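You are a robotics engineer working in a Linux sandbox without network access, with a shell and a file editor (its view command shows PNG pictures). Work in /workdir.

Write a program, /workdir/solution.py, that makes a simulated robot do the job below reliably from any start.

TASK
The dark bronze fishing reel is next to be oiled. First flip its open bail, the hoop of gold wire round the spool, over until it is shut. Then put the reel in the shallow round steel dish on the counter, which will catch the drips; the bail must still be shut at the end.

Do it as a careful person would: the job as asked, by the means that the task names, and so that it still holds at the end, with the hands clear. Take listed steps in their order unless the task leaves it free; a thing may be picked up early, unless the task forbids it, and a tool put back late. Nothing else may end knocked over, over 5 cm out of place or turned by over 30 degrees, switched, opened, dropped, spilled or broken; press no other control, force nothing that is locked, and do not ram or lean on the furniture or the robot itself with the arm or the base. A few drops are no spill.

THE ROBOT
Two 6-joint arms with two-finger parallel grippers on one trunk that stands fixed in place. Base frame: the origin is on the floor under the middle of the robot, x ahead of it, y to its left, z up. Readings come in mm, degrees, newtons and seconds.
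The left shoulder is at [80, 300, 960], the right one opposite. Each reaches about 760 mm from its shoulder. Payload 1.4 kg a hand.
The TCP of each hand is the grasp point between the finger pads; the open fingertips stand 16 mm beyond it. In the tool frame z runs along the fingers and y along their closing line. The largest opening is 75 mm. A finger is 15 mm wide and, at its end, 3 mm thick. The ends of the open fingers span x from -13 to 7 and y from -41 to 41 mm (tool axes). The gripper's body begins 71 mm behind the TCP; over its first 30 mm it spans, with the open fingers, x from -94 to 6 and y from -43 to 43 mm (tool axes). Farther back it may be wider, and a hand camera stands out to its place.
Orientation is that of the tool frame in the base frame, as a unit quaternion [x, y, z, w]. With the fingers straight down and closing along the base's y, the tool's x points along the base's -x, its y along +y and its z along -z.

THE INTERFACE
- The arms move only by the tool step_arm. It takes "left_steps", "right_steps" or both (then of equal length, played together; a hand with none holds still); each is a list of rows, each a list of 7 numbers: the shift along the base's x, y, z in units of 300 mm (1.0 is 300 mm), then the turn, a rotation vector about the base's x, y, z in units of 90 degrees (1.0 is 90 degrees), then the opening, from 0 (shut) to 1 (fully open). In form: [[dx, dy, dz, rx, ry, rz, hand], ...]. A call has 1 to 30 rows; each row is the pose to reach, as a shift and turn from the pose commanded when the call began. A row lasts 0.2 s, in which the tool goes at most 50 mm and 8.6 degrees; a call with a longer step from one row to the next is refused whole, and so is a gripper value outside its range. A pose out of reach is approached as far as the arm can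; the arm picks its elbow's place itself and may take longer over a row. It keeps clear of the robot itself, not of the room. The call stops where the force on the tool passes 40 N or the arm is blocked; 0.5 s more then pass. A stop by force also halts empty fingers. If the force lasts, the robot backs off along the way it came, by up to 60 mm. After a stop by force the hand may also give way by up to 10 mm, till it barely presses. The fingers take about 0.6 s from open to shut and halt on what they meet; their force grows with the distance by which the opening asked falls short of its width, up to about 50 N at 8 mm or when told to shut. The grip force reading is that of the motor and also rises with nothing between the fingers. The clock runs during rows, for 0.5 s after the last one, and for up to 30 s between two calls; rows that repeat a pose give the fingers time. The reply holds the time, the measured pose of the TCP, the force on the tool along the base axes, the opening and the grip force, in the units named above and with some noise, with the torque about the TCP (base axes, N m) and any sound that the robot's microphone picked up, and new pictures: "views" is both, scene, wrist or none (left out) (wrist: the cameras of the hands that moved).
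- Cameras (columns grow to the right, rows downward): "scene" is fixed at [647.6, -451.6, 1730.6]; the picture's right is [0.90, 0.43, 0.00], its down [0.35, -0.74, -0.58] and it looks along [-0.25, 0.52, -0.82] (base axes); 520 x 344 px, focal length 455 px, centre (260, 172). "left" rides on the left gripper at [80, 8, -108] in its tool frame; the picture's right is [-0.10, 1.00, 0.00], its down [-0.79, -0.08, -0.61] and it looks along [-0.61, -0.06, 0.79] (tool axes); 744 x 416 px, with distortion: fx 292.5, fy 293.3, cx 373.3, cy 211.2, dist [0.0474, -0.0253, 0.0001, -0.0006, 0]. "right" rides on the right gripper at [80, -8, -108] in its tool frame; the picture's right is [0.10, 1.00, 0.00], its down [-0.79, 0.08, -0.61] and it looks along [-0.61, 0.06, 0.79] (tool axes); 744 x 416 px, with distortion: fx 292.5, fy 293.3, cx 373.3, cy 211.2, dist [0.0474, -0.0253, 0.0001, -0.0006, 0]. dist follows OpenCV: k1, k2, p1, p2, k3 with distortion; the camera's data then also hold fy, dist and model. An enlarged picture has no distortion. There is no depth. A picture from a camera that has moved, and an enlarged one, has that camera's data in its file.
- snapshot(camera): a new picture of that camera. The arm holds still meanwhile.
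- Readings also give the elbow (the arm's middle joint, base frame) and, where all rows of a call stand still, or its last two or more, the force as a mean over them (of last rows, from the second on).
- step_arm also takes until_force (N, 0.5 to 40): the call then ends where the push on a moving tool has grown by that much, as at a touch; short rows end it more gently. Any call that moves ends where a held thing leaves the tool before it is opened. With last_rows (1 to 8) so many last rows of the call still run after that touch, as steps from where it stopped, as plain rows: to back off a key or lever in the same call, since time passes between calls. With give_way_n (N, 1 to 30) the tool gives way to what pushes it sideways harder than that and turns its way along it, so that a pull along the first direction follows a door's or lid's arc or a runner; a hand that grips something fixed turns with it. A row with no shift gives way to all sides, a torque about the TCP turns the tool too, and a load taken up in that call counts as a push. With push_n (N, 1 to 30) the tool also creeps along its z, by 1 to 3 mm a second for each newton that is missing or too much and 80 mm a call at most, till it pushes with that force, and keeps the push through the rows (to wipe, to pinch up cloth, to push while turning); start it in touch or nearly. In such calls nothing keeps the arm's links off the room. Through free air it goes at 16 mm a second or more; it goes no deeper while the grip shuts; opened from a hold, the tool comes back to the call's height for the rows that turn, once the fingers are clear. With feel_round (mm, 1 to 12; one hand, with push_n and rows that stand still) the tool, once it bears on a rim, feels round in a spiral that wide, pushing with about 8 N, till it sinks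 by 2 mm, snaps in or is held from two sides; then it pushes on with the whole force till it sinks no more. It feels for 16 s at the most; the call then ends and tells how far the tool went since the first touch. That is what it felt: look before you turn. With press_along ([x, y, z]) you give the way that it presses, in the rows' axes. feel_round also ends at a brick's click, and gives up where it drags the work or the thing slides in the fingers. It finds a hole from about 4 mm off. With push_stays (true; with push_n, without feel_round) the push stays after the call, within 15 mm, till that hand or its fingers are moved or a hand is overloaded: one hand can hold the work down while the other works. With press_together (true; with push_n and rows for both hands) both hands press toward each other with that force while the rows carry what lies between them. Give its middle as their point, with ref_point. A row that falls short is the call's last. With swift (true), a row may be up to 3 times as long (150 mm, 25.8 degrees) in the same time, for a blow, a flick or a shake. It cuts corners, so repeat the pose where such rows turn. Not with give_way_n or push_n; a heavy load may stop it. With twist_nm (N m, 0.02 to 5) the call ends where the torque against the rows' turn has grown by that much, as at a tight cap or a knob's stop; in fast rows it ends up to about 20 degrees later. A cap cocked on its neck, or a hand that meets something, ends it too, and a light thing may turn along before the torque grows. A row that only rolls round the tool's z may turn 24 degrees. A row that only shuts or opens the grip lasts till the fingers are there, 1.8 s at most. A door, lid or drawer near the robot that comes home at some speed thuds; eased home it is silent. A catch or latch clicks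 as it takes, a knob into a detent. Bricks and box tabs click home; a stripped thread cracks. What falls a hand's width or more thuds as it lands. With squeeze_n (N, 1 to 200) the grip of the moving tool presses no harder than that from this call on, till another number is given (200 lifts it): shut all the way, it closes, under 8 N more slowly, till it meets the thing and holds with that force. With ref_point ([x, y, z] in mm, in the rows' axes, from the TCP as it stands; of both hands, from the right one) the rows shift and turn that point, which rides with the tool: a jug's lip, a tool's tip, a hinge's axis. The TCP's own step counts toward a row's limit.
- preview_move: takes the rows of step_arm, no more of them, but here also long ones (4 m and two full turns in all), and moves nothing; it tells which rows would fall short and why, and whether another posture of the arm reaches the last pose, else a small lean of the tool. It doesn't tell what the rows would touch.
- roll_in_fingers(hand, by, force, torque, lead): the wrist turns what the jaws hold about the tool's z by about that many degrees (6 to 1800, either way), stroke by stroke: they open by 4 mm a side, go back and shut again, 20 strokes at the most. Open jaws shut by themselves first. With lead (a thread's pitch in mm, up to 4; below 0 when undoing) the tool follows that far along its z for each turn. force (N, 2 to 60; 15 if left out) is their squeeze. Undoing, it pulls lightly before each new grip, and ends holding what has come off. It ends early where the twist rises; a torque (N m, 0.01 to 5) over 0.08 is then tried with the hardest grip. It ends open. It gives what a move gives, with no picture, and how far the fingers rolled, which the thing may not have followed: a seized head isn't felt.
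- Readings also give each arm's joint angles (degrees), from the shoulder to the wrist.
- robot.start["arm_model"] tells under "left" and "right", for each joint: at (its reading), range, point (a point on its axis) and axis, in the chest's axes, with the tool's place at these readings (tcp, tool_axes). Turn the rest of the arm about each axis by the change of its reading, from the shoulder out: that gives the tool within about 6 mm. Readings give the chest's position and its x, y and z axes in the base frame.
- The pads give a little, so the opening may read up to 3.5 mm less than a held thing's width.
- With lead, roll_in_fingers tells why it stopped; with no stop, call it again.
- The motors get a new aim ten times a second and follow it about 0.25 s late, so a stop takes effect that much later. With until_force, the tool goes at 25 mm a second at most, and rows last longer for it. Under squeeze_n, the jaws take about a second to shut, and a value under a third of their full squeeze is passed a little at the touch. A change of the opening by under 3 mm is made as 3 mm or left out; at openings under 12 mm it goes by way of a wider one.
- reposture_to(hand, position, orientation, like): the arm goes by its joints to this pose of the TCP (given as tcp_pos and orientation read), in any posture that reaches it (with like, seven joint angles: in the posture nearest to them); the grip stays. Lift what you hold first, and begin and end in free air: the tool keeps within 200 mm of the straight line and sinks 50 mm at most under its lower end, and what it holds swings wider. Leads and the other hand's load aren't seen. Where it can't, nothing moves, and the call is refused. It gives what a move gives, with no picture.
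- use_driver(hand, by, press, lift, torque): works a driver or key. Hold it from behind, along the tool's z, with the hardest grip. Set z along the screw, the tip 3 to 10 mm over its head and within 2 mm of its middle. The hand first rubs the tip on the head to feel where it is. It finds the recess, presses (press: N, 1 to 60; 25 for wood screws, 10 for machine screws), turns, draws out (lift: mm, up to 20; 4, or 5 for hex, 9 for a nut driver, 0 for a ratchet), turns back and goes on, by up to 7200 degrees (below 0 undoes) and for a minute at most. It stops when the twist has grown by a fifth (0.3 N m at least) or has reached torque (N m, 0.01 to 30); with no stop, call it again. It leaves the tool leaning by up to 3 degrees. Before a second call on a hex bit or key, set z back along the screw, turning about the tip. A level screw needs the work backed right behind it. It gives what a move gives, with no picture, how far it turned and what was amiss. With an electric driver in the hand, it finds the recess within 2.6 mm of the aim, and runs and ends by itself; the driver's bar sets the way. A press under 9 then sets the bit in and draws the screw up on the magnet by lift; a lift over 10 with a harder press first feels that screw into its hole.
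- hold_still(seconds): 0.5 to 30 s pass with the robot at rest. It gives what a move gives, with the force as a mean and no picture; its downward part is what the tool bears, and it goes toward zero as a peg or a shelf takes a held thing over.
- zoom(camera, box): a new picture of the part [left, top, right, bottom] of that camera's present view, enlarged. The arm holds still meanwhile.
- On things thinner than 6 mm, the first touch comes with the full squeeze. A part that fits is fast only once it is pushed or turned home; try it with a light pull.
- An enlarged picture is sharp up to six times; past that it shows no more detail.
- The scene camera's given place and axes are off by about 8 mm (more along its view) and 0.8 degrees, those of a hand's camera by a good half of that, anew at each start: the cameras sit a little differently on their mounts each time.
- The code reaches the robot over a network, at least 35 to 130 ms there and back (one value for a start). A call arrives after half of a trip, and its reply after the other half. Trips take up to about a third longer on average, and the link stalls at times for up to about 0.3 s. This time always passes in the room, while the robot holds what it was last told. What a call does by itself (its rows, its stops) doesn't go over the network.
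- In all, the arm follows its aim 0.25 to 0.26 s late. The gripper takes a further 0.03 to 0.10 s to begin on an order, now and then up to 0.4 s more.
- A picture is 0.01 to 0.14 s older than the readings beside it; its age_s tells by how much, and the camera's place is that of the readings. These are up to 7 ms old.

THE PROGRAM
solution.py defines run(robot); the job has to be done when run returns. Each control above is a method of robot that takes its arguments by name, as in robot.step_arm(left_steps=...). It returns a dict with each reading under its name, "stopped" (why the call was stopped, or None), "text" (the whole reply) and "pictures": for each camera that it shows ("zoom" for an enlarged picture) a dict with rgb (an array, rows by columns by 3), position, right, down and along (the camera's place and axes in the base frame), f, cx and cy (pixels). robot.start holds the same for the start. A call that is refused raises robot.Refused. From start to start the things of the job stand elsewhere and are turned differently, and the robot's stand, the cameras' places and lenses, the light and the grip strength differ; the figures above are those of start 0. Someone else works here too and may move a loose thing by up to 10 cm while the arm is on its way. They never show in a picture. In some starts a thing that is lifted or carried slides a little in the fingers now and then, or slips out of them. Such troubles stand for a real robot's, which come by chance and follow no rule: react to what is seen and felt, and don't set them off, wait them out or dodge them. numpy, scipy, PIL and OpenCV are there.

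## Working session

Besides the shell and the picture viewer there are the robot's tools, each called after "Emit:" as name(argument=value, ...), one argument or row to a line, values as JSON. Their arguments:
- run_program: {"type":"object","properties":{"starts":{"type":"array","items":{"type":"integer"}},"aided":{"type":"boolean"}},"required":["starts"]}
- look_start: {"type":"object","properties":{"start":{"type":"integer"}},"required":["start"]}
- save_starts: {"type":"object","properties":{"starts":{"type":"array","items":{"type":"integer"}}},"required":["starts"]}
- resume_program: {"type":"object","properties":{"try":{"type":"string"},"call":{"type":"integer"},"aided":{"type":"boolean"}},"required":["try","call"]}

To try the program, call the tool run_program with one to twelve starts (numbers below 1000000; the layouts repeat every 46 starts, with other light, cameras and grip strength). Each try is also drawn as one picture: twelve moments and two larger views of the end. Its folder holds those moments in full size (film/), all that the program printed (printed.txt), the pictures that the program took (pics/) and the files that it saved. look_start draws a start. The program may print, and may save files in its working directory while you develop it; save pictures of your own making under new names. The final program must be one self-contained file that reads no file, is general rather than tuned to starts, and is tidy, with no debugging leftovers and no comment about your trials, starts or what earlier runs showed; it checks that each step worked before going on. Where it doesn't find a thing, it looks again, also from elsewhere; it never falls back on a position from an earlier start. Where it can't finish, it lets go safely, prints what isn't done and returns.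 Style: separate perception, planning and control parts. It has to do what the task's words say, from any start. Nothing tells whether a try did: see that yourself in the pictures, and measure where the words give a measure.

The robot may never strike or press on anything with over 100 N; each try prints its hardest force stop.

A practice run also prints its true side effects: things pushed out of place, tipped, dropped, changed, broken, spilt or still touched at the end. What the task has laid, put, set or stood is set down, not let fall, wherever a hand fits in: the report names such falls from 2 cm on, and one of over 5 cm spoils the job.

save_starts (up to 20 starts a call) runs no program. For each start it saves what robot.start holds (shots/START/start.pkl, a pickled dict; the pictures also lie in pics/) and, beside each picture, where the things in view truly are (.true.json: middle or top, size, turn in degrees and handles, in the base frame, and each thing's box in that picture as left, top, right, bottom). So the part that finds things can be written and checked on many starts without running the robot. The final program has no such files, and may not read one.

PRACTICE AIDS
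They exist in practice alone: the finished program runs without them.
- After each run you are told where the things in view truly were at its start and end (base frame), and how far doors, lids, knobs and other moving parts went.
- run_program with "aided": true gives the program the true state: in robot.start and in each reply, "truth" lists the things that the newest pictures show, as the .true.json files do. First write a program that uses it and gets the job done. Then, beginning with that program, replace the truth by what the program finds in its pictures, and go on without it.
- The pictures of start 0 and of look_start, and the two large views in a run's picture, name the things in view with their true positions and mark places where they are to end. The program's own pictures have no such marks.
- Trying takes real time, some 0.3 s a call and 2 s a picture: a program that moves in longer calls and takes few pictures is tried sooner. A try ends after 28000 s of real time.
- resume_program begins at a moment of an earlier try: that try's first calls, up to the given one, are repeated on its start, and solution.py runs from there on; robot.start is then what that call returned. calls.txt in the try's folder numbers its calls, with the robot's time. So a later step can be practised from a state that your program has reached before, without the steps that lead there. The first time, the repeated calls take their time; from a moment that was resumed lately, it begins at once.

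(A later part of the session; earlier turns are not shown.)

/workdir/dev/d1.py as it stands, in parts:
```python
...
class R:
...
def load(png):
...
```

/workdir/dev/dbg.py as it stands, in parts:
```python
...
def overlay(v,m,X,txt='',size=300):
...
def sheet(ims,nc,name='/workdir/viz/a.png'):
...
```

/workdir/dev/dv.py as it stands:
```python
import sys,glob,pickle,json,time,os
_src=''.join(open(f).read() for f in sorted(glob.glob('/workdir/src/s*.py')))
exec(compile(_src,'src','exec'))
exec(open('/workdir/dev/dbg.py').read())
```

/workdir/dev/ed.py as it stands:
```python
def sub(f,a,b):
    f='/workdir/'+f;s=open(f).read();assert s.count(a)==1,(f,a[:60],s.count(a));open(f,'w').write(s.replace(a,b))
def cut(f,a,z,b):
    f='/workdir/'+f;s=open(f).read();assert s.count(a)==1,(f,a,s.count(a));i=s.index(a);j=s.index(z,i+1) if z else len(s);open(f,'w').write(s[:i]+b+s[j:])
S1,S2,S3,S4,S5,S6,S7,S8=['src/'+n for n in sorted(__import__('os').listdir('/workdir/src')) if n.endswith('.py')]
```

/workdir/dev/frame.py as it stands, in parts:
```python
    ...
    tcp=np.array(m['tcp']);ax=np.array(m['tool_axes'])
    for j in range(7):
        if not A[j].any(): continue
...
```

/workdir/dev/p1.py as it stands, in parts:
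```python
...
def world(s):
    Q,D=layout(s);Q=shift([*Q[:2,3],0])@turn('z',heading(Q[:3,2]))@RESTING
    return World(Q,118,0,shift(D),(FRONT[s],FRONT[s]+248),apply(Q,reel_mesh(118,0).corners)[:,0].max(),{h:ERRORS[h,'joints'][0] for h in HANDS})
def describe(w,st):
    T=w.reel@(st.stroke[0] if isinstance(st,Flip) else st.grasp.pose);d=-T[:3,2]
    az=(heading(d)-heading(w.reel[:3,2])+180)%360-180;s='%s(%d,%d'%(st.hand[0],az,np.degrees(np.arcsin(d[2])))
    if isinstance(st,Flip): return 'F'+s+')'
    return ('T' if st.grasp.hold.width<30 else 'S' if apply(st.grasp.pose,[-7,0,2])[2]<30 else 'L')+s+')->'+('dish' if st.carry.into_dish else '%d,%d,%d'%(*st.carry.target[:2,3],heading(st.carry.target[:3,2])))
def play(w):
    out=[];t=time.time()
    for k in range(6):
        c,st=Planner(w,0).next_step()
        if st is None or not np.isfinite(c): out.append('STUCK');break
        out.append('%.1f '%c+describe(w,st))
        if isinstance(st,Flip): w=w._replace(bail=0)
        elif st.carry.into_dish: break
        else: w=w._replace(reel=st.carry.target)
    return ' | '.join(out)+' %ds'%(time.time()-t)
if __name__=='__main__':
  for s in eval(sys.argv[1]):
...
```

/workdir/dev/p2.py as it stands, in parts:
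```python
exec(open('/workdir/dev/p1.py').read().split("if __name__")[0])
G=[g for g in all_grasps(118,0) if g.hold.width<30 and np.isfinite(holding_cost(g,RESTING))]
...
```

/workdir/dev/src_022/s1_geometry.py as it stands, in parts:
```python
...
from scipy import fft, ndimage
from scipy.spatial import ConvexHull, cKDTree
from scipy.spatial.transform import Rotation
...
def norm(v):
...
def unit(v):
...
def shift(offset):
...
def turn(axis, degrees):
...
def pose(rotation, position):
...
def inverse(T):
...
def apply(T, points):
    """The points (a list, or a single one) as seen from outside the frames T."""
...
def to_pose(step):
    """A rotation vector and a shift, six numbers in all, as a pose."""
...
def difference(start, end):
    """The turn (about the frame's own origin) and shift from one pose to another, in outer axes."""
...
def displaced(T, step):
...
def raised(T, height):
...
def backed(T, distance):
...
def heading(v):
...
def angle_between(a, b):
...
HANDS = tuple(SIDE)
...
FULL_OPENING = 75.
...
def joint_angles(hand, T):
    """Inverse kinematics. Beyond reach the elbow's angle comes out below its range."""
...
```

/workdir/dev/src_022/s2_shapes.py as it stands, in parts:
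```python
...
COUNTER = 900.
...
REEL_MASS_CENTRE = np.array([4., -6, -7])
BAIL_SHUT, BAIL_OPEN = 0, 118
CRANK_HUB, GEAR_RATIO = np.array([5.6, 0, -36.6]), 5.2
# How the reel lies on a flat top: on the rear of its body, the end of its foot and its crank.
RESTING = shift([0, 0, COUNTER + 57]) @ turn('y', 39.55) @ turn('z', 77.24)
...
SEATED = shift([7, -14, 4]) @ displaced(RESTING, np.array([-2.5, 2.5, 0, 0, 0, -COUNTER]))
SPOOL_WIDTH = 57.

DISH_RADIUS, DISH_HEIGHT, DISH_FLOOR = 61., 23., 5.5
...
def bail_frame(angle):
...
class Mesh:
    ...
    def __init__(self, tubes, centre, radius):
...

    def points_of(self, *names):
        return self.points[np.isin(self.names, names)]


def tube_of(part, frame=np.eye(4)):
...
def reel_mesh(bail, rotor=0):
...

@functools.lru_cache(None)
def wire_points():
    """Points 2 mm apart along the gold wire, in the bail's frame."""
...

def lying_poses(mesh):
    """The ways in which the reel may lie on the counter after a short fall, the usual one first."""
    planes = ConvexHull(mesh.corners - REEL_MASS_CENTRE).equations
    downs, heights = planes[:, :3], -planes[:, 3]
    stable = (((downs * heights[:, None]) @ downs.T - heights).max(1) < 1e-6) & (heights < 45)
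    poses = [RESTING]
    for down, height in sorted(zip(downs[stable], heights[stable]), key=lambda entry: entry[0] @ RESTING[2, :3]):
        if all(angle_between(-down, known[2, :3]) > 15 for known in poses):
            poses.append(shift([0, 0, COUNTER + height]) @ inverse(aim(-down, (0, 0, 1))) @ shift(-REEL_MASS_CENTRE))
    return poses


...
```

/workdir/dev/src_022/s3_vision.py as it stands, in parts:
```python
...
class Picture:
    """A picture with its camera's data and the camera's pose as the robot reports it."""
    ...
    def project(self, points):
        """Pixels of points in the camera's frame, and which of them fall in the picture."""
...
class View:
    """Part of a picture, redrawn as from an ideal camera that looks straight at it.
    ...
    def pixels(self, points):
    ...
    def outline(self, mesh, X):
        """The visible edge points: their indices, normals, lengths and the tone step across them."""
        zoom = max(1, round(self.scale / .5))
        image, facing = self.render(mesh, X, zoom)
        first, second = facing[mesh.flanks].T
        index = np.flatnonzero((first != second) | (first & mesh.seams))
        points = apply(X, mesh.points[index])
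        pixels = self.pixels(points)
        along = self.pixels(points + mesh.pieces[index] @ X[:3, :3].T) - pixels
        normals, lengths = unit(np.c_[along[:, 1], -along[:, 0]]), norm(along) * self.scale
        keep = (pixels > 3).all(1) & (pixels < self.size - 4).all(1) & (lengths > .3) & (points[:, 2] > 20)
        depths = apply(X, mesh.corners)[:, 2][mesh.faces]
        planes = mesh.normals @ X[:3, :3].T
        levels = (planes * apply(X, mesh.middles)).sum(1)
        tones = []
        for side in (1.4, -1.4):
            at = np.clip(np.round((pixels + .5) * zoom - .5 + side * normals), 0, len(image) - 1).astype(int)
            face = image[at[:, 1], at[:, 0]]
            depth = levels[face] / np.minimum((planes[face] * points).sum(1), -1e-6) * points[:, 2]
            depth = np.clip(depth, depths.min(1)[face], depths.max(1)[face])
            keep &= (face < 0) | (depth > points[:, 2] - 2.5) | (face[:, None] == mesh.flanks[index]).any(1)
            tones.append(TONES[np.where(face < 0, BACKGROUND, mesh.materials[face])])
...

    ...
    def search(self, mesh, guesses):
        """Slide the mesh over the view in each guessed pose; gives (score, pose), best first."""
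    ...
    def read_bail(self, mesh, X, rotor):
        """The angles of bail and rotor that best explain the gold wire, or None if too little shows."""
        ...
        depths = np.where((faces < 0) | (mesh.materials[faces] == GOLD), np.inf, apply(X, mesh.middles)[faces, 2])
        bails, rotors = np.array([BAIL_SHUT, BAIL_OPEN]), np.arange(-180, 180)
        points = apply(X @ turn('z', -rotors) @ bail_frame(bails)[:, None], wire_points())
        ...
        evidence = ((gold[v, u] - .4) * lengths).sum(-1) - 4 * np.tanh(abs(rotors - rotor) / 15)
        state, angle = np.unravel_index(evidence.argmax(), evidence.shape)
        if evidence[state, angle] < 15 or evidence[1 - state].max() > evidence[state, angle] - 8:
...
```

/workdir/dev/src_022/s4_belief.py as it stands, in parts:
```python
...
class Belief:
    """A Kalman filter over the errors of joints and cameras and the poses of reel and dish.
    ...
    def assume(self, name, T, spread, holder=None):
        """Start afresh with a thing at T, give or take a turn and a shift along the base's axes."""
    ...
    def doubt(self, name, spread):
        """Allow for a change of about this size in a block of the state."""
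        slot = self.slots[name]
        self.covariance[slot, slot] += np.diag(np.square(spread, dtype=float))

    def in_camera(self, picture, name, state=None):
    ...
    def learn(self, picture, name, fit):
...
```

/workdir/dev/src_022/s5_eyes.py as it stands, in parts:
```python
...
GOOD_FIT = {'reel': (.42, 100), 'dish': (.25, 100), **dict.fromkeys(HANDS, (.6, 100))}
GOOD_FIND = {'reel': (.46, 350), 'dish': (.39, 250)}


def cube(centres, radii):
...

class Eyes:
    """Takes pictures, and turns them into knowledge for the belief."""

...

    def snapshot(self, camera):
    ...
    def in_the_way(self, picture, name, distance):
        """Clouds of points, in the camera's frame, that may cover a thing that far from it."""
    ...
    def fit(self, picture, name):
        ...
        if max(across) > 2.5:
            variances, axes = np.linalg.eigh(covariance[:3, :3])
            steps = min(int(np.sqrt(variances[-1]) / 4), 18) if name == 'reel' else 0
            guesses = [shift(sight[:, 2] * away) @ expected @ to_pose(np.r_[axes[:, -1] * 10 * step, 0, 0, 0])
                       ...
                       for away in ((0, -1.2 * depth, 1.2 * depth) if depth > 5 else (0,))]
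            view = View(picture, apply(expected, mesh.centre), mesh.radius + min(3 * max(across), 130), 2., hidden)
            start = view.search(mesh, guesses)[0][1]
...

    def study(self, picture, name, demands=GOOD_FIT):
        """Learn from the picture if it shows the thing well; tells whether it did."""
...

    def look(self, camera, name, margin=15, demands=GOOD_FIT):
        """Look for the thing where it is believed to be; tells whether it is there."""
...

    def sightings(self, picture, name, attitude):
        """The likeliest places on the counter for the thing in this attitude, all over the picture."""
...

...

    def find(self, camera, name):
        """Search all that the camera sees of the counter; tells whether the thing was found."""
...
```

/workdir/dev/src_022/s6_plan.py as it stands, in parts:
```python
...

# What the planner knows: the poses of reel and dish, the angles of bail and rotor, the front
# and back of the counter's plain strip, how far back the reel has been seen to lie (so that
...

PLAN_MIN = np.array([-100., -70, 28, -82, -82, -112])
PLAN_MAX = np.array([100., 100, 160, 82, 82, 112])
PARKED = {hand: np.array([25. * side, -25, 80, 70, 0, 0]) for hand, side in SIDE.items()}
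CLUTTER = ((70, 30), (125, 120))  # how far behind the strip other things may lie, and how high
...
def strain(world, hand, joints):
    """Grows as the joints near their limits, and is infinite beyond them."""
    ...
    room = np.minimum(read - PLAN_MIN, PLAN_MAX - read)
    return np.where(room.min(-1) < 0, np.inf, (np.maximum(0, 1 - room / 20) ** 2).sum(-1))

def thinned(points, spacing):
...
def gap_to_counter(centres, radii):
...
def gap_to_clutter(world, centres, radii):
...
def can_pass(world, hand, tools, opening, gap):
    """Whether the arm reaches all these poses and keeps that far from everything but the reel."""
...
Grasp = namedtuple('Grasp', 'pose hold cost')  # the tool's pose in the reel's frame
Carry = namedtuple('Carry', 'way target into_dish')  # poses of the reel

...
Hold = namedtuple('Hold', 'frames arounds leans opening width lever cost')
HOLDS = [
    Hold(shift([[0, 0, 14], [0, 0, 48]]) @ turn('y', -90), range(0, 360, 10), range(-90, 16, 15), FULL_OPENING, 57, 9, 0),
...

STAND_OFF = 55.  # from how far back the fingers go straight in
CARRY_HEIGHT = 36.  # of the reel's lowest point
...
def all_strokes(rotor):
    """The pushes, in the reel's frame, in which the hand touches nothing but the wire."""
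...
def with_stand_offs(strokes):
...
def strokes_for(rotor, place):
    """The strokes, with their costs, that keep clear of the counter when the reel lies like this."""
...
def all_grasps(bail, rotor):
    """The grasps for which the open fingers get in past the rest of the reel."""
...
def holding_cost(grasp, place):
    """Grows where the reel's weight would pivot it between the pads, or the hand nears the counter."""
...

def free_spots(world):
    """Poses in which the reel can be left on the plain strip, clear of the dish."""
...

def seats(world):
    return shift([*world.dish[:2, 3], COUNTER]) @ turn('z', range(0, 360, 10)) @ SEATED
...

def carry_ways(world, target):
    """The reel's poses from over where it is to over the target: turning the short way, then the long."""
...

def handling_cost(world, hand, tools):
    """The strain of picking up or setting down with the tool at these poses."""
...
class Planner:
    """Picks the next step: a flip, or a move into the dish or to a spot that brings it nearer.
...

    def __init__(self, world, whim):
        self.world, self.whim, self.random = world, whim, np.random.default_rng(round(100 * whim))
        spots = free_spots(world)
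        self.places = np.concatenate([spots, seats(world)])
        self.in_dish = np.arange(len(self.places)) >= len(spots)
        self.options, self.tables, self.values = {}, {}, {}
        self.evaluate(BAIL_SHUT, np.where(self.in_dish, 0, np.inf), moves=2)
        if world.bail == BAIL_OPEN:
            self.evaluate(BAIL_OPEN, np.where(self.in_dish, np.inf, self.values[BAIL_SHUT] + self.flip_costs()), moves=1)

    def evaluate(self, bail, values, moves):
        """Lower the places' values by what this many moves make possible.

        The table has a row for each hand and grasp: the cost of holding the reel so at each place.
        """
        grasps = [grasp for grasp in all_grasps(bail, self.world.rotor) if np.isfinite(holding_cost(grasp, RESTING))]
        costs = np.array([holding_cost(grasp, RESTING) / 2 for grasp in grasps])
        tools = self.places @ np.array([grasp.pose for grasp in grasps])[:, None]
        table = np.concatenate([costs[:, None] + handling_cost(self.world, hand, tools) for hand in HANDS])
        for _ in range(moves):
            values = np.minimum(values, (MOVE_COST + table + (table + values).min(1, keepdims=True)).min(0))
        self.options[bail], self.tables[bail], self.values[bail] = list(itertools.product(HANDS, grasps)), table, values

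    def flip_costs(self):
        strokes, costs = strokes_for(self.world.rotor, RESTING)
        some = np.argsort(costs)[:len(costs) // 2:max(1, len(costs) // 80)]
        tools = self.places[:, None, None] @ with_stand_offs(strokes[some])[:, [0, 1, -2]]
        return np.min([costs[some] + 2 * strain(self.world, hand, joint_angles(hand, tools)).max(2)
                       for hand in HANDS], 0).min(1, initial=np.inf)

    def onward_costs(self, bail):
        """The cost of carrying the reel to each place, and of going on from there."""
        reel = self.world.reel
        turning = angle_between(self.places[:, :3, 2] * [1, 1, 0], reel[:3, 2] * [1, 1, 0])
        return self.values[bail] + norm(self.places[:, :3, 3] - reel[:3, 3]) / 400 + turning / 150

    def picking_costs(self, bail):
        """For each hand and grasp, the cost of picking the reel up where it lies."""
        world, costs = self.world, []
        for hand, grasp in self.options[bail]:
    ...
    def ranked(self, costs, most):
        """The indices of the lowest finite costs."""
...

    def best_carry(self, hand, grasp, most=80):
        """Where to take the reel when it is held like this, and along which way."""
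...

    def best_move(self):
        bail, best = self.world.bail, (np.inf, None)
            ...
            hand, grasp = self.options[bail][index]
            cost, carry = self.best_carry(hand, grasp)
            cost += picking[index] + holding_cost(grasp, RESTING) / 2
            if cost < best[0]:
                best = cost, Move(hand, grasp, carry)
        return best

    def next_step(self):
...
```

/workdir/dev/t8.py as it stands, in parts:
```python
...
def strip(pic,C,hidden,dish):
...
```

```bash
cd /workdir; python3 - <<'E'
exec(open('dev/ed.py').read())
sub(S1,"from scipy.spatial import ConvexHull, cKDTree","from scipy.spatial import cKDTree")
cut(S2,"def lying_poses(mesh):","@functools.lru_cache(None)\ndef dish_mesh","")
sub(S2,"SPOOL_WIDTH = 57.\n","""# How it may lie after a fall: on its belly or the side away from the crank, the spool nearly level.
TOPPLED = [shift([0, 0, COUNTER + 35]) @ turn('y', tilt) @ turn('z', -roll) @ shift(-REEL_MASS_CENTRE)
           for tilt in (85, 68) for roll in range(80, 201, 20)]
""")
sub(S2,"""
    def points_of(self, *names):
        return self.points[np.isin(self.names, names)]
""","")
sub(S4,'''        """Allow for a change of about this size in a block of the state."""
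        slot = self.slots[name]
        self.covariance[slot, slot] += np.diag(np.square(spread, dtype=float))
''','''        """Allow for a turn and a shift of about this size; a held reel turns about the TCP."""
        slot, lever = self.slots[name], np.eye(6)
        if name == 'reel' and self.holder:
            lever[3:, :3] = np.radians(np.cross(np.eye(3), self.anchors[name][:3, 3])).T
        self.covariance[slot, slot] += lever @ np.diag(np.square(spread, dtype=float)) @ lever.T
''')
sub(S5,'''class Eyes:
''','''def likely_steps(covariance):
    """Turns 10 degrees apart that cover a pose's uncertainty, each with the shift that goes with it."""
    variances, axes = np.linalg.eigh(covariance[:3, :3])
    reaches = np.minimum(np.sqrt(variances) / 4, 18)
    grid = np.array(list(itertools.product(*(range(-int(reach), int(reach) + 1) for reach in reaches))))
    turns = 10 * grid[norm(grid / reaches) <= 1] @ axes.T
    return turns @ np.linalg.solve(covariance[:3, :3], covariance[:3])


class Eyes:
''')
cut(S5,"            variances, axes = np.linalg.eigh(covariance[:3, :3])\n            steps","            view = View(picture, apply(expected","""            guesses = [shift(sight[:, 2] * away) @ expected @ to_pose(step)
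                       for step in (likely_steps(covariance) if name == 'reel' else np.zeros((1, 6)))
                       for away in ((0, -1.2 * depth, 1.2 * depth) if depth > 5 else (0,))]
""")
cut(S5,"    def study(self","    def look(self",'''    def fit_with_bail(self, picture):
        """Fit the reel, trying out the bail and rotor as they seem to stand; tells if they were seen."""
        belief = self.belief
        fit, view = self.fit(picture, 'reel')
        for _ in range(3):
            angles = view.read_bail(belief.mesh('reel'), fit.pose, belief.rotor)
            if not angles or angles[0] == belief.bail and abs(angles[1] - belief.rotor) <= 2:
                break
            before, (belief.bail, belief.rotor) = (belief.bail, belief.rotor), angles
            other = self.fit(picture, 'reel')
            if other[0].quality < fit.quality - .02:
                belief.bail, belief.rotor = before
                break
            fit, view = other
        return fit, bool(angles) and angles[0] == belief.bail and abs(angles[1] - belief.rotor) < 12

    def study(self, picture, name, demands=GOOD_FIT):
        """Learn from the picture if it shows the thing well; tells whether it did."""
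        belief, (least_quality, least_seen) = self.belief, demands[name]
        before = belief.bail, belief.rotor
        fit, bail_seen = self.fit_with_bail(picture) if name == 'reel' else (self.fit(picture, name)[0], False)
        if fit.quality < least_quality or fit.seen < least_seen:
            belief.bail, belief.rotor = before
            return False
        self.bail_seen |= bail_seen
        belief.learn(picture, name, fit)
        return True

''')
cut(S5,"    def sightings(self","    def find(self",'''    def sightings(self, picture, name, attitudes, windows):
        """The thing's best likeness in each of these attitudes near each of these places, best first."""
        mesh, camera, found = self.belief.mesh(name), self.belief.camera(picture), []
        for x, y in windows:
            near = apply(inverse(camera), cube(np.array([[x, y, attitudes[0][2, 3]]]), 70)[0])
            middle = near.mean(0)
            if not picture.project(near)[1].any() or unit(camera[:3, :3] @ middle)[2] > -.35:
                continue
            view = View(picture, middle, mesh.radius + 82, 2.4, self.in_the_way(picture, name, norm(middle)))
            for attitude in attitudes:
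                poses = turn('z', np.arange(0, 360, 15 if name == 'reel' else 360)) @ attitude
                score, X = view.search(mesh, inverse(camera) @ shift([x, y, 0]) @ poses)[0]
                ray, place = (camera @ X)[:3, 3] - camera[:3, 3], camera @ X
                spot = camera[:3, 3] + ray * (attitude[2, 3] - camera[2, 3]) / ray[2]
                turned = poses[np.argmax((poses[:, :3, :3] * place[:3, :3]).sum((1, 2)))]
                if score > LEAST_LIKENESS[name] and abs(spot[:2] - [x, y]).max() < 130:
                    found.append((score, pose(turned[:3, :3], spot)))
        places = []
        for _, place in sorted(found, key=lambda entry: -entry[0]):
            if all(norm(difference(other, place)) > 35 for other in places):
                places.append(place)
        return places[:3]

    def candidates(self, camera, name):
        """Poses worth a close look: where the thing last was, all over the counter, and toppled."""
        last = self.belief.place(name) if name in self.belief.anchors else None
        if last is not None:
            yield last
        picture = self.snapshot(camera)
        yield from self.sightings(picture, name, [RESTING if name == 'reel' else shift([0, 0, COUNTER])], WINDOWS)
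        if name == 'reel' and last is not None:
            yield from self.sightings(picture, name, TOPPLED, [last[:2, 3]])

''')
sub(S5,"GOOD_FIND = {'reel': (.46, 350), 'dish': (.39, 250)}\n","GOOD_FIND = {'reel': (.46, 350), 'dish': (.39, 250)}\nLEAST_LIKENESS = {'reel': 9, 'dish': 6}\n")
E
cat > dev/d5.py <<'E'
exec(open('/workdir/dev/d1.py').read().split("if __name__")[0])
L=pickle.load(open('/workdir/runs/022_start113/log.pkl','rb'))[:46]
IM=[];_f=Eyes.fit
def f2(s,p,n):
    t=time.time();fit,v=_f(s,p,n);IM.append(overlay(v,s.belief.mesh(n),fit.pose,f'{len(IM)} {p.camera} {fit.quality:.2f} {fit.seen:.0f} r{s.belief.rotor}',240));print('  fit',len(IM)-1,'%.2f %.0f %.1fs'%(fit.quality,fit.seen,time.time()-t),s.belief.bail,s.belief.rotor);return fit,v
Eyes.fit=f2
def mk(k):
    cam,data,name,bd,truth=L[k];b=Belief();vars(b).update(copy.deepcopy(bd));return b,Eyes(R({'pictures':{'scene':data}}),b),Picture(cam,data)
for k in (7,8):
    b,e,p=mk(k);a=b.place('reel');b.doubt('reel',(12,12,12,5,3,5));print(e.study(p,'reel'),difference(a,b.place('reel')))
for k,png in ((11,'scene'),(19,'left'),(33,'right')):
    b,e,p=mk(k);last=b.place('reel');pngs=sorted(glob.glob(f'/workdir/runs/022_start113/pics/*_{png}.png'))
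    for q in pngs:
        d=load(q)
        if norm(np.array(d['position'])-p.data['position'])<1 and int(q.split('/')[-1].split('_')[0])>45: break
    print(q);P=Picture(png,d);t=time.time();c=e.sightings(P,'reel',TOPPLED,[last[:2,3]]);print(time.time()-t,[(x[:3,3],-x[2,:3]) for x in c])
    known=copy.deepcopy(vars(b))
    for x in c:
        vars(b).update(copy.deepcopy(known));b.assume('reel',x,ANY_WAY_UP)
        ok=e.study(mk(14)[2] if png=='scene' else P,'reel',GOOD_FIND);print(ok,b.place('reel')[:3,3],-b.place('reel')[2,:3],b.rotor)
        if ok: break
sheet(IM,6)
E
python3 dev/d5.py
```

```text
  fit 0 0.45 615 4.5s 118 0
True [ 24.2   6.5   6.4   3.2 -15.5 -12.1]
  fit 1 0.55 834 4.0s 118 0
  fit 2 0.64 847 4.1s 118 9
True [ 24.2   6.5   7.    6.5 -18.1 -11.6]
/workdir/runs/022_start113/pics/059_scene.png
3.7572362422943115 [(array([473.9, 208.9, 933.9]), array([-0.9,  0. , -0.4])), (array([470. , 204.2, 930.4]), array([ 0.2,  1. , -0.1])), (array([491.1, 196.3, 928.4]), array([-0.5,  0.9, -0.1]))]
  fit 3 0.41 1121 2.1s 118 5
  fit 4 0.50 1268 2.2s 118 138
  fit 5 0.51 1293 2.2s 118 135
  fit 6 0.49 1310 2.2s 118 132
True [472.7 232.2 933.1] [-1. -0.  0.] 132
/workdir/runs/022_start113/pics/070_left.png
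3.7213308811187744 []
/workdir/runs/022_start113/pics/097_right.png
3.734088659286499 []
```

View /workdir/viz/a.png

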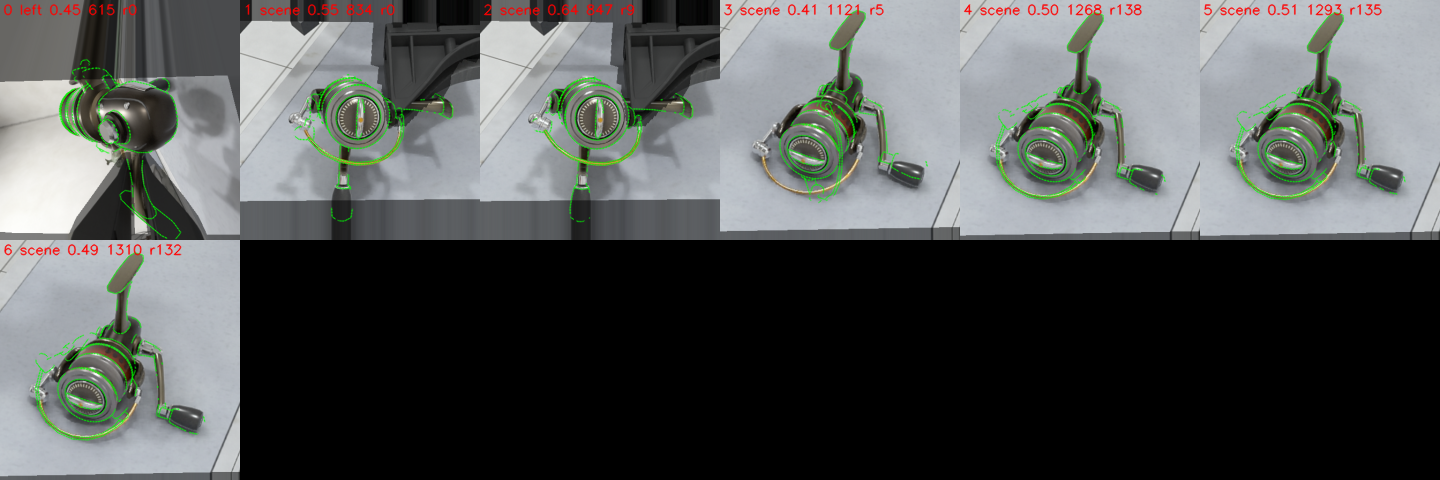

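```bash
cd /workdir; python3 - <<'E'
exec(open('dev/ed.py').read())
cut(S3,"        bails, rotors = np.array","        pixels = self.pixels(points)\n        u, v","""        bails, rotors = np.array([BAIL_SHUT, BAIL_OPEN, BAIL_PRESSED]), np.arange(-180, 180)
        points = apply(X @ turn('z', -rotors) @ bail_frame(bails)[:, None], wire_points())
""")
sub(S3,"""        state, angle = np.unravel_index""","""        evidence = np.array([evidence[0], np.maximum(evidence[1], evidence[2] - 8)])
        state, angle = np.unravel_index""")
sub(S2,"BAIL_SHUT, BAIL_OPEN = 0, 118\n","BAIL_SHUT, BAIL_OPEN, BAIL_PRESSED = 0, 118, 102  # the last: open, with the reel lying on it\n")
E
sed -i 's/^for k in (7,8):/LEAST_LIKENESS["reel"]=5\nfor k in ():/' dev/d5.py; sed -i 's/found.append((score, pose(turned/found.append((score, pose(turned/' src/s5_eyes.py; cat >> dev/d5.py <<'E'
E
python3 dev/d5.py
```

```text
/workdir/runs/022_start113/pics/059_scene.png
3.83553409576416 [(array([473.9, 208.9, 933.9]), array([-0.9,  0. , -0.4])), (array([470. , 204.2, 930.4]), array([ 0.2,  1. , -0.1])), (array([491.1, 196.3, 928.4]), array([-0.5,  0.9, -0.1]))]
  fit 0 0.41 1121 2.2s 118 5
  fit 1 0.50 1314 2.2s 118 86
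True [473.3 229.6 934.5] [-1. -0.  0.] 86
/workdir/runs/022_start113/pics/070_left.png
3.9939606189727783 [(array([473.1, -39.8, 928.7]), array([-0.8,  0.6, -0.1])), (array([472.1, 202.1, 931. ]), array([-0.5,  0.8, -0.4])), (array([483.4, 208.6, 931.5]), array([-0.2,  0.9, -0.4]))]
  fit 2 0.12 803 1.9s 118 5
False [473.1 -39.8 928.7] [-0.8  0.6 -0.1] 5
  fit 3 0.15 1213 2.1s 118 5
False [472.1 202.1 931. ] [-0.5  0.8 -0.4] 5
  fit 4 0.11 1104 2.1s 118 5
False [483.4 208.6 931.5] [-0.2  0.9 -0.4] 5
/workdir/runs/022_start113/pics/097_right.png
3.6377429962158203 [(array([483.3, 180.6, 932.8]), array([ 0.2,  0.9, -0.4])), (array([415.4, 162.9, 933.9]), array([-0.9,  0. , -0.4])), (array([471.9, 185. , 929. ]), array([-0.2,  1. , -0.1]))]
  fit 5 0.12 1079 3.1s 118 5
False [483.3 180.6 932.8] [ 0.2  0.9 -0.4] 5
  fit 6 0.18 1011 2.3s 118 5
False [415.4 162.9 933.9] [-0.9  0.  -0.4] 5
  fit 7 0.16 1034 3.3s 118 5
False [471.9 185.  929. ] [-0.2  1.  -0.1] 5
```

View /workdir/viz/a.png

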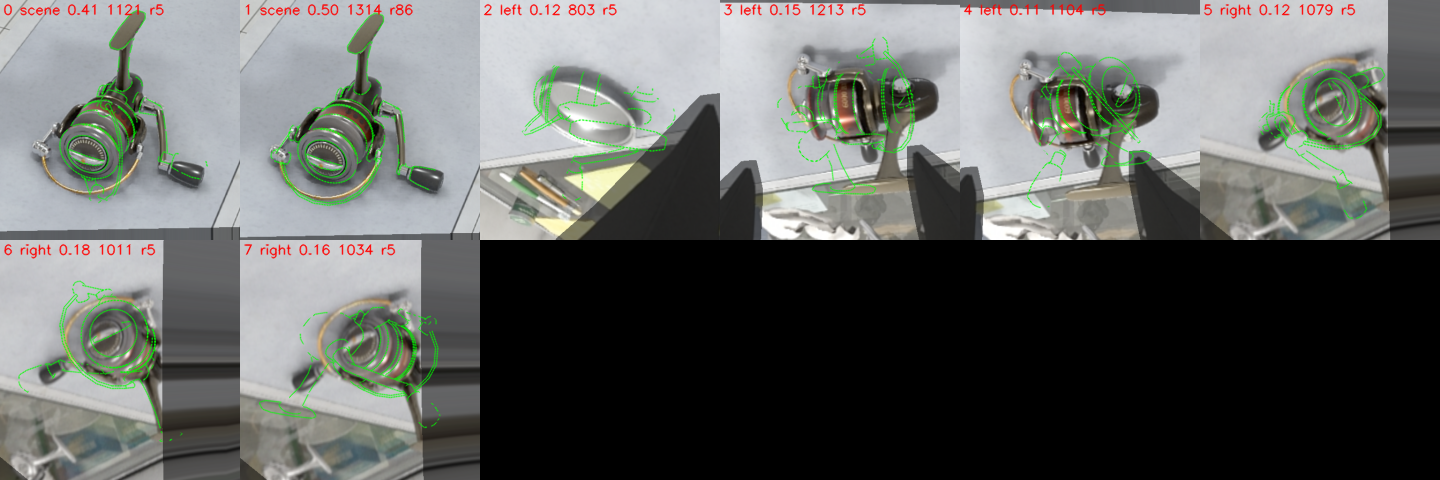

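```bash
cd /workdir; python3 - <<'E'
exec(open('dev/ed.py').read())
cut(S6,"# What the planner knows","PLAN_MIN =","""# What the planner knows: the poses of reel and dish, the angles of bail and rotor, the ways in
# which the reel will lie still, the front and back of the counter's plain strip, how far back
# the reel has been seen to lie (so that nothing else lies there), the errors of each arm's joint
# readings, and by how many degrees the joints may pass the limits for planning.
World = namedtuple('World', 'reel bail rotor attitudes dish strip farthest offsets leeway')

""")
sub(S6,"room.min(-1) < 0, np.inf","room.min(-1) < -world.leeway, np.inf")
sub(S6,"Carry = namedtuple('Carry', 'way target into_dish')  # poses of the reel","Carry = namedtuple('Carry', 'way end target into_dish')  # the tool's way and last pose, and the reel's")
cut(S6,"HOLDS = [","STAND_OFF =","""SPOOL = shift([[0, 0, 14], [0, 0, 48]]) @ turn('y', -90)
STEM = shift([[50, 0, -22.4], [56, 0, -21.4]]) @ turn('y', -10)
HOLDS = [Hold(SPOOL, range(0, 360, 10), range(-90, 16, 15), FULL_OPENING, 57, 9, 0),
         Hold(STEM, (60, 70, 80), range(-45, 46, 15), 30., 12, 20, 2),
         Hold(STEM[1:], [*range(110, 360, 25), 0, 30], range(-60, 61, 20), 34., 11, 20, 6)]

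""")
cut(S6,"def free_spots(world):","def seats(",'''def free_spots(world, attitude):
    """Poses in which the reel can be left on the plain strip, clear of the dish."""
    front, back = world.strip
    spots = shift([(x, y, 0) for x in np.arange(front + 45, back, 25) for y in range(-350, 351, 50)])
    spots = (spots[:, None] @ turn('z', range(0, 360, 15)) @ attitude).reshape(-1, 4, 4)
    points = thinned(reel_mesh(world.bail, world.rotor).points, 14)
    supports = apply(spots, points[apply(attitude, points)[:, 2] < COUNTER + 14])[..., 0]
    from_dish = norm(apply(spots, points)[..., :2] - world.dish[:2, 3]).min(1)
    return spots[(supports.min(1) > front + 15) & (supports.max(1) < back + 25) & (from_dish > DISH_RADIUS + 30)]


''')
cut(S6,"def carry_ways(world, target):","def handling_cost(",'''def carry_ways(world, start, end):
    """The laden tool's poses from over one pose to over another: turning the short way, then the long."""
    points = apply(inverse(start) @ world.reel, thinned(reel_mesh(world.bail, world.rotor).points, 5))
    step = difference(start, end)
    for spin in (step[:3], step[:3] - 360 * unit(step[:3])):
        count = int(max(norm(step[3:]) / 20, norm(spin) / 6)) + 2
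        way = np.array([displaced(start, np.r_[spin, step[3:]] * share) for share in np.linspace(0, 1, count)])
        way[:, 2, 3] += CARRY_HEIGHT - gap_to_counter(apply(way, points), 0)
        if gap_to_clutter(world, apply(way, points), 0).min() > -15:
            yield way


''')
cut(S6,"    def __init__(self, world, whim):","    def onward_costs",'''    def __init__(self, world, whim):
        self.world, self.whim, self.random = world, whim, np.random.default_rng(round(100 * whim))
        groups = [seats(world), *(free_spots(world, attitude) for attitude in world.attitudes)]
        self.places, self.sizes = np.concatenate(groups), [len(group) for group in groups]
        kinds = np.repeat(range(len(groups)), self.sizes)
        self.in_dish = kinds == 0
        self.options, self.tables, self.values = {}, {}, {}
        self.evaluate(BAIL_SHUT, np.where(self.in_dish, 0, np.inf))
        if world.bail == BAIL_OPEN:
            self.evaluate(BAIL_OPEN, np.where(kinds == 1, self.values[BAIL_SHUT] + self.flip_costs(), np.inf))

    def holding_costs(self, grasp):
        """Half the cost of a grasp at each place; the other half falls on the carry's other end."""
        return np.repeat([holding_cost(grasp, attitude) / 2 for attitude in (RESTING, *self.world.attitudes)], self.sizes)

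    def evaluate(self, bail, values):
        """Lower the places' values by what up to three moves make possible.

        The table has a row for each hand and grasp: the cost of holding the reel so at each place.
        """
        options, table = [], []
        for grasp in all_grasps(bail, self.world.rotor):
            costs = self.holding_costs(grasp)
            for hand in HANDS if np.isfinite(costs).any() else ():
                options.append((hand, grasp))
                table.append(costs + handling_cost(self.world, hand, self.places @ grasp.pose))
        table = np.array(table)
        for _ in range(3):
            values = np.minimum(values, (MOVE_COST + table + (table + values).min(1, keepdims=True)).min(0))
        self.options[bail], self.tables[bail], self.values[bail] = options, table, values

    def flip_costs(self):
        strokes, costs = strokes_for(self.world.rotor, RESTING)
        some = np.argsort(costs)[:len(costs) // 2:max(1, len(costs) // 80)]
        tools = self.places[:, None, None] @ with_stand_offs(strokes[some])[:, [0, 1, -2]]
        return np.min([costs[some] + 2 * strain(self.world, hand, joint_angles(hand, tools)).max(2)
                       for hand in HANDS], 0).min(1, initial=np.inf)

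''')
cut(S6,"    def best_carry(","    def best_move",'''    def best_carry(self, hand, start, grasp):
        """Where and how to take the reel, from this pose of the tool, to set it down with that grasp."""
        world, opening, ends = self.world, grasp.hold.opening, self.places @ grasp.pose
        costs = self.holding_costs(grasp) + handling_cost(world, hand, ends) + self.onward_costs(world.bail)
        for index in self.ranked(costs, 80):
            if can_pass(world, hand, [backed(ends[index], back) for back in (0, 25, STAND_OFF)], opening, 2):
                for way in carry_ways(world, start, ends[index]):
                    if can_pass(world, hand, way, opening, 8):
                        return costs[index], Carry(way, ends[index], self.places[index], self.in_dish[index])
        return np.inf, None

    def carry_in_hand(self, hand, tool, grasp):
        """The carry for a held reel. Where it has slid too far, it is left to settle back as it is let go."""
        slide = difference(grasp.pose, inverse(self.world.reel) @ tool)
        for share in (1, .5, 0):
            carry = self.best_carry(hand, tool, grasp._replace(pose=displaced(grasp.pose, share * slide)))[1]
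            if carry:
                return carry
        return None

''')
sub(S6,"""            cost, carry = self.best_carry(hand, grasp)
            cost += picking[index] + holding_cost(grasp, RESTING) / 2
            if cost < best[0]:
                best = cost, Move(hand, grasp, carry)
""","""            cost, carry = self.best_carry(hand, self.world.reel @ grasp.pose, grasp)
            if picking[index] + cost < best[0]:
                best = picking[index] + cost, Move(hand, grasp, carry)
""")
sub('dev/p1.py',"World(Q,118,0,shift(D)","World(Q,118,0,[RESTING],shift(D)")
sub('dev/p1.py',"for h in HANDS})","for h in HANDS},0)")
sub('dev/p1.py',"return ('T' if st.grasp.hold.width<30","return ('U' if st.grasp.hold.width==11 else 'T' if st.grasp.hold.width<30")
sub('dev/p1.py',"else: w=w._replace(reel=st.carry.target)","""else:
            w=w._replace(reel=st.carry.target)
            if angle_between(w.reel[2,:3],RESTING[2,:3])<5: w=w._replace(attitudes=[RESTING])""")
sub('dev/p1.py',"range(6)","range(7)")
E
python3 dev/p1.py "[0,1,5,7,12,13,16,20,21,22,23,26,27,32,35,37,44]" | cut -c1-150
```

```text
0 551,26,-26 14.8 Sr(-97,25)->539,100,-90 | 7.3 Fr(-50,1) | 5.6 Lr(-64,40)->dish 17s
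1 621,113,58 8.2 Fl(63,9) | 6.3 Ll(67,21)->dish 2s
5 577,219,19 17.4 Tl(132,15)->577,200,90 | 7.1 Fl(49,6) | 5.8 Ll(44,45)->dish 4s
7 577,175,32 14.9 Fl(86,14) | 14.8 Tr(179,17)->545,200,59 | 6.6 Ll(55,31)->dish 4s
12 610,123,30 14.2 Fl(86,14) | 14.9 Tr(179,17)->552,100,59 | 6.3 Ll(55,31)->dish 3s
13 658,210,35 16.8 Tl(132,15)->644,200,90 | 7.2 Fl(40,15) | 5.9 Ll(61,37)->dish 4s
16 616,13,-2 17.0 Tr(179,17)->532,-50,59 | 7.1 Fl(49,6) | 5.8 Ll(55,31)->dish 4s
20 650,164,-89 11.9 Fl(-72,12) | 7.6 Ll(-64,18)->dish 2s
21 637,196,5 17.3 Tl(179,17)->414,100,-59 | 7.5 Fr(-41,11) | 5.6 Lr(-64,40)->dish 4s
22 660,107,-41 23.6 Tl(179,17)->643,50,-45 | 15.7 Sr(-97,25)->693,-300,-135 | 7.2 Fr(-50,1) | 5.4 Lr(-64,40)->dish 5s
23 770,99,46 17.0 Tl(132,15)->655,200,90 | 6.9 Fl(40,15) | 5.6 Ll(61,37)->dish 4s
26 619,152,-20 17.0 Tl(179,17)->433,100,-59 | 7.7 Fr(-41,11) | 5.7 Lr(-64,40)->dish 3s
27 684,172,-39 23.7 Tl(179,17)->626,200,-45 | 15.1 Sl(-97,25)->626,0,-105 | 7.2 Fr(-50,1) | 5.5 Lr(-64,40)->dish 4s
32 587,125,-50 13.8 Sl(-97,25)->551,200,-120 | 6.6 Fr(0,13) | 5.5 Ll(-64,40)->dish 3s
35 639,203,-27 17.0 Tl(179,17)->420,100,-59 | 7.5 Fr(-41,11) | 5.6 Lr(-64,40)->dish 4s
37 651,170,-46 19.6 Tl(-164,15)->583,50,-90 | 7.4 Fr(-50,1) | 5.9 Lr(-64,40)->dish 3s
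44 643,109,-36 16.9 Tl(179,17)->416,100,-59 | 7.1 Fr(-50,1) | 5.5 Lr(-64,40)->dish 4s
```

```bash
cd /workdir; cat > dev/p3.py <<'E'
exec(open('/workdir/dev/p1.py').read().split("if __name__")[0])
def rest_at(T,att,rng,s=1):
    return shift([*(T[:2,3]+rng.normal(0,4*s,2)),0])@turn('z',heading(T[:3,2])-heading(att[:3,2])+rng.normal(0,2.5*s))@att
def trial(s,seed,mode):
    rng=np.random.default_rng([s,seed]);w=world(s)
    w=w._replace(offsets={h:rng.normal(*ERRORS[h,'joints']) for h in HANDS},reel=rest_at(w.reel,RESTING,rng))
    tag=''
    if 'm' in mode:
        while True:
            d=rng.uniform(-100,100,2)
            if 40<norm(d)<100 and w.reel[0,3]+d[0]>w.strip[0]+40 and w.reel[0,3]+d[0]<w.strip[1]+30 and norm(w.reel[:2,3]+d-w.dish[:2,3])>140: break
        w=w._replace(reel=shift([*d,0])@w.reel)
    if 'r' in mode: w=w._replace(rotor=int(rng.uniform(-180,180)))
    if 't' in mode:
        att=TOPPLED[rng.integers(len(TOPPLED))];p=[np.clip(w.reel[0,3]-50,w.strip[0]+70,w.strip[1]-20),w.reel[1,3],0]
        att=raised(att,-gap_to_counter(apply(att,np.concatenate([c for n,c in reel_mesh(0,w.rotor).tubes if n not in('bail','wire')])),0))
        w=w._replace(reel=shift(p)@turn('z',rng.uniform(0,360))@att,attitudes=[RESTING,att],bail=int(rng.choice([0,118])));tag='roll%d b%d '%(heading(-att[2,:3]),w.bail)
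    w=w._replace(farthest=max(w.farthest,apply(w.reel,reel_mesh(118,0).corners)[:,0].max()))
    out=['%d: %d,%d,%d r%d %s'%(s,*w.reel[:2,3],heading(w.reel[:3,2]),w.rotor,tag)];setbacks=0;n=0
    while n<9:
        c,st=Planner(w._replace(leeway=min(4,2*setbacks)),.7*setbacks).next_step()
        if st is None or not np.isfinite(c):
            out.append('none');setbacks+=1
            if setbacks>2: break
            continue
        n+=1;out.append(describe(w,st).split('->')[0])
        if isinstance(st,Flip): w=w._replace(bail=0);continue
        tool=raised(w.reel@st.grasp.pose,30);held=w._replace(reel=tool@to_pose(rng.normal(0,[2.5,2.5,2.5,2,1,2]))@inverse(st.grasp.pose),leeway=4)
        carry=Planner(held,.7*setbacks).carry_in_hand(st.hand,tool,st.grasp)
        if carry is None: out.append('putdown');setbacks+=1;continue
        if carry.into_dish: return True,n,setbacks,' '.join(out)
        up=angle_between(carry.target[2,:3],RESTING[2,:3])<5
        w=w._replace(reel=rest_at(carry.target,RESTING if up else w.attitudes[1],rng),attitudes=[RESTING] if up else w.attitudes);out[-1]+='>%d,%d,%d'%(*w.reel[:2,3],heading(w.reel[:3,2]))
    return False,n,setbacks,' '.join(out)
if __name__=='__main__':
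    from multiprocessing import Pool
    all_strokes(0);all_grasps(0,0);all_grasps(118,0)
    jobs=[(s,k,sys.argv[3] if len(sys.argv)>3 else '') for s in eval(sys.argv[1]) for k in eval(sys.argv[2])]
    with Pool(2) as p: res=p.starmap(trial,jobs,1)
    for r in res:
        if not r[0] or r[2] or r[1]>3 or len(sys.argv)>4: print('OK ' if r[0] else 'BAD',r[3][:190])
    print(sum(r[0] for r in res),'of',len(res),'steps',np.mean([r[1] for r in res]),'setbacks',sum(r[2] for r in res))
E
export OMP_NUM_THREADS=1; time python3 dev/p3.py "[0,5,7,12,13,16,20,21,22,23,24,25,26,27,32,35,37,41,44,45]" "range(3)"
```

```text
OK  22: 668,110,-37 r0  Tl(179,17)>637,53,-45 Sr(-97,25)>700,-352,-132 Fr(-50,1) Lr(-64,40)
OK  22: 667,104,-40 r0  Tl(179,17)>647,53,-43 Sr(-97,25)>642,-1,-102 Fr(-40,11) Lr(-78,30)
OK  22: 657,115,-40 r0  Tl(179,17)>644,47,-43 Sr(-97,25)>685,-341,-129 Fr(-50,1) Lr(-64,40)
OK  27: 676,171,-38 r0  Tl(179,17)>625,201,-48 Sl(-97,25)>623,5,-104 Fr(-50,1) Lr(-64,40)
OK  27: 679,174,-37 r0  Tl(179,17)>618,207,-48 Sl(-97,25)>631,-4,-103 Fr(-50,1) Lr(-64,40)
OK  27: 677,169,-39 r0  Tl(179,17)>625,194,-47 Sl(-97,25)>627,-1,-103 Fr(-50,1) Lr(-64,40)
60 of 60 steps 2.85 setbacks 0
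real	4m50.175s
user	8m18.588s
sys	0m12.599s
```

```bash
cd /workdir; python3 - <<'E'
exec(open('dev/ed.py').read())
sub(S6,"PARKED = {hand","EASY_MARGIN = np.array([20., 20, 36, 20, 20, 20])\nPARKED = {hand")
sub(S6,"(1 - room / 20)".replace("(1","1"),"1 - room / EASY_MARGIN)")
E
export OMP_NUM_THREADS=1; python3 dev/p1.py "[0,5,7,12,20,22,23,24,25,27,32,37,41]" | cut -c1-150; time python3 dev/p3.py "range(46)" "range(1)" m
```

```text
0 551,26,-26 14.9 Sr(-97,25)->539,100,-90 | 7.5 Fr(-50,1) | 5.6 Lr(-64,40)->dish 27s
5 577,219,19 18.0 Tl(132,15)->577,200,90 | 7.1 Fl(49,6) | 5.8 Ll(61,37)->dish 6s
7 577,175,32 15.3 Fl(86,14) | 15.2 Tr(179,17)->545,150,59 | 6.7 Ll(55,31)->dish 6s
12 610,123,30 14.3 Fl(86,14) | 15.3 Tr(179,17)->527,100,45 | 6.7 Ll(67,21)->dish 5s
20 650,164,-89 12.5 Fl(-72,12) | 8.0 Ll(-64,18)->dish 3s
22 660,107,-41 24.3 Tl(179,17)->643,0,-45 | 16.2 Sr(-97,25)->693,-350,-135 | 7.4 Fr(-50,1) | 5.7 Lr(-64,40)->dish 8s
23 770,99,46 17.1 Tl(132,15)->630,200,90 | 6.9 Fl(40,15) | 5.6 Ll(61,37)->dish 6s
24 539,202,39 10.9 Fl(74,14) | 7.4 Ll(74,27)->dish 3s
25 641,152,53 10.3 Fl(71,11) | 7.8 Ll(67,21)->dish 3s
27 684,172,-39 23.9 Tl(179,17)->626,250,-45 | 15.4 Sl(-97,25)->626,-50,-105 | 7.4 Fr(-50,1) | 5.4 Lr(-64,40)->dish 5s
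32 587,125,-50 14.0 Sl(-97,25)->551,200,-120 | 6.8 Fr(0,13) | 5.5 Ll(-64,40)->dish 4s
37 651,170,-46 20.7 Tl(-164,15)->583,50,-90 | 7.9 Fr(-50,1) | 6.0 Lr(-78,30)->dish 5s
41 484,177,30 11.3 Fl(86,14) | 7.1 Ll(81,33)->dish 3s
OK  22: 728,94,-37 r0  Tl(-164,15)>642,-2,-46 Sr(-97,25)>647,5,-110 Fr(-14,17) Lr(-71,24)
OK  27: 647,222,-38 r0  Tl(179,17)>620,251,-42 Sl(-97,25)>626,3,-107 Fr(-50,1) Lr(-78,30)
46 of 46 steps 2.4130434782608696 setbacks 0
real	3m2.014s
user	4m51.626s
sys	0m6.751s
```

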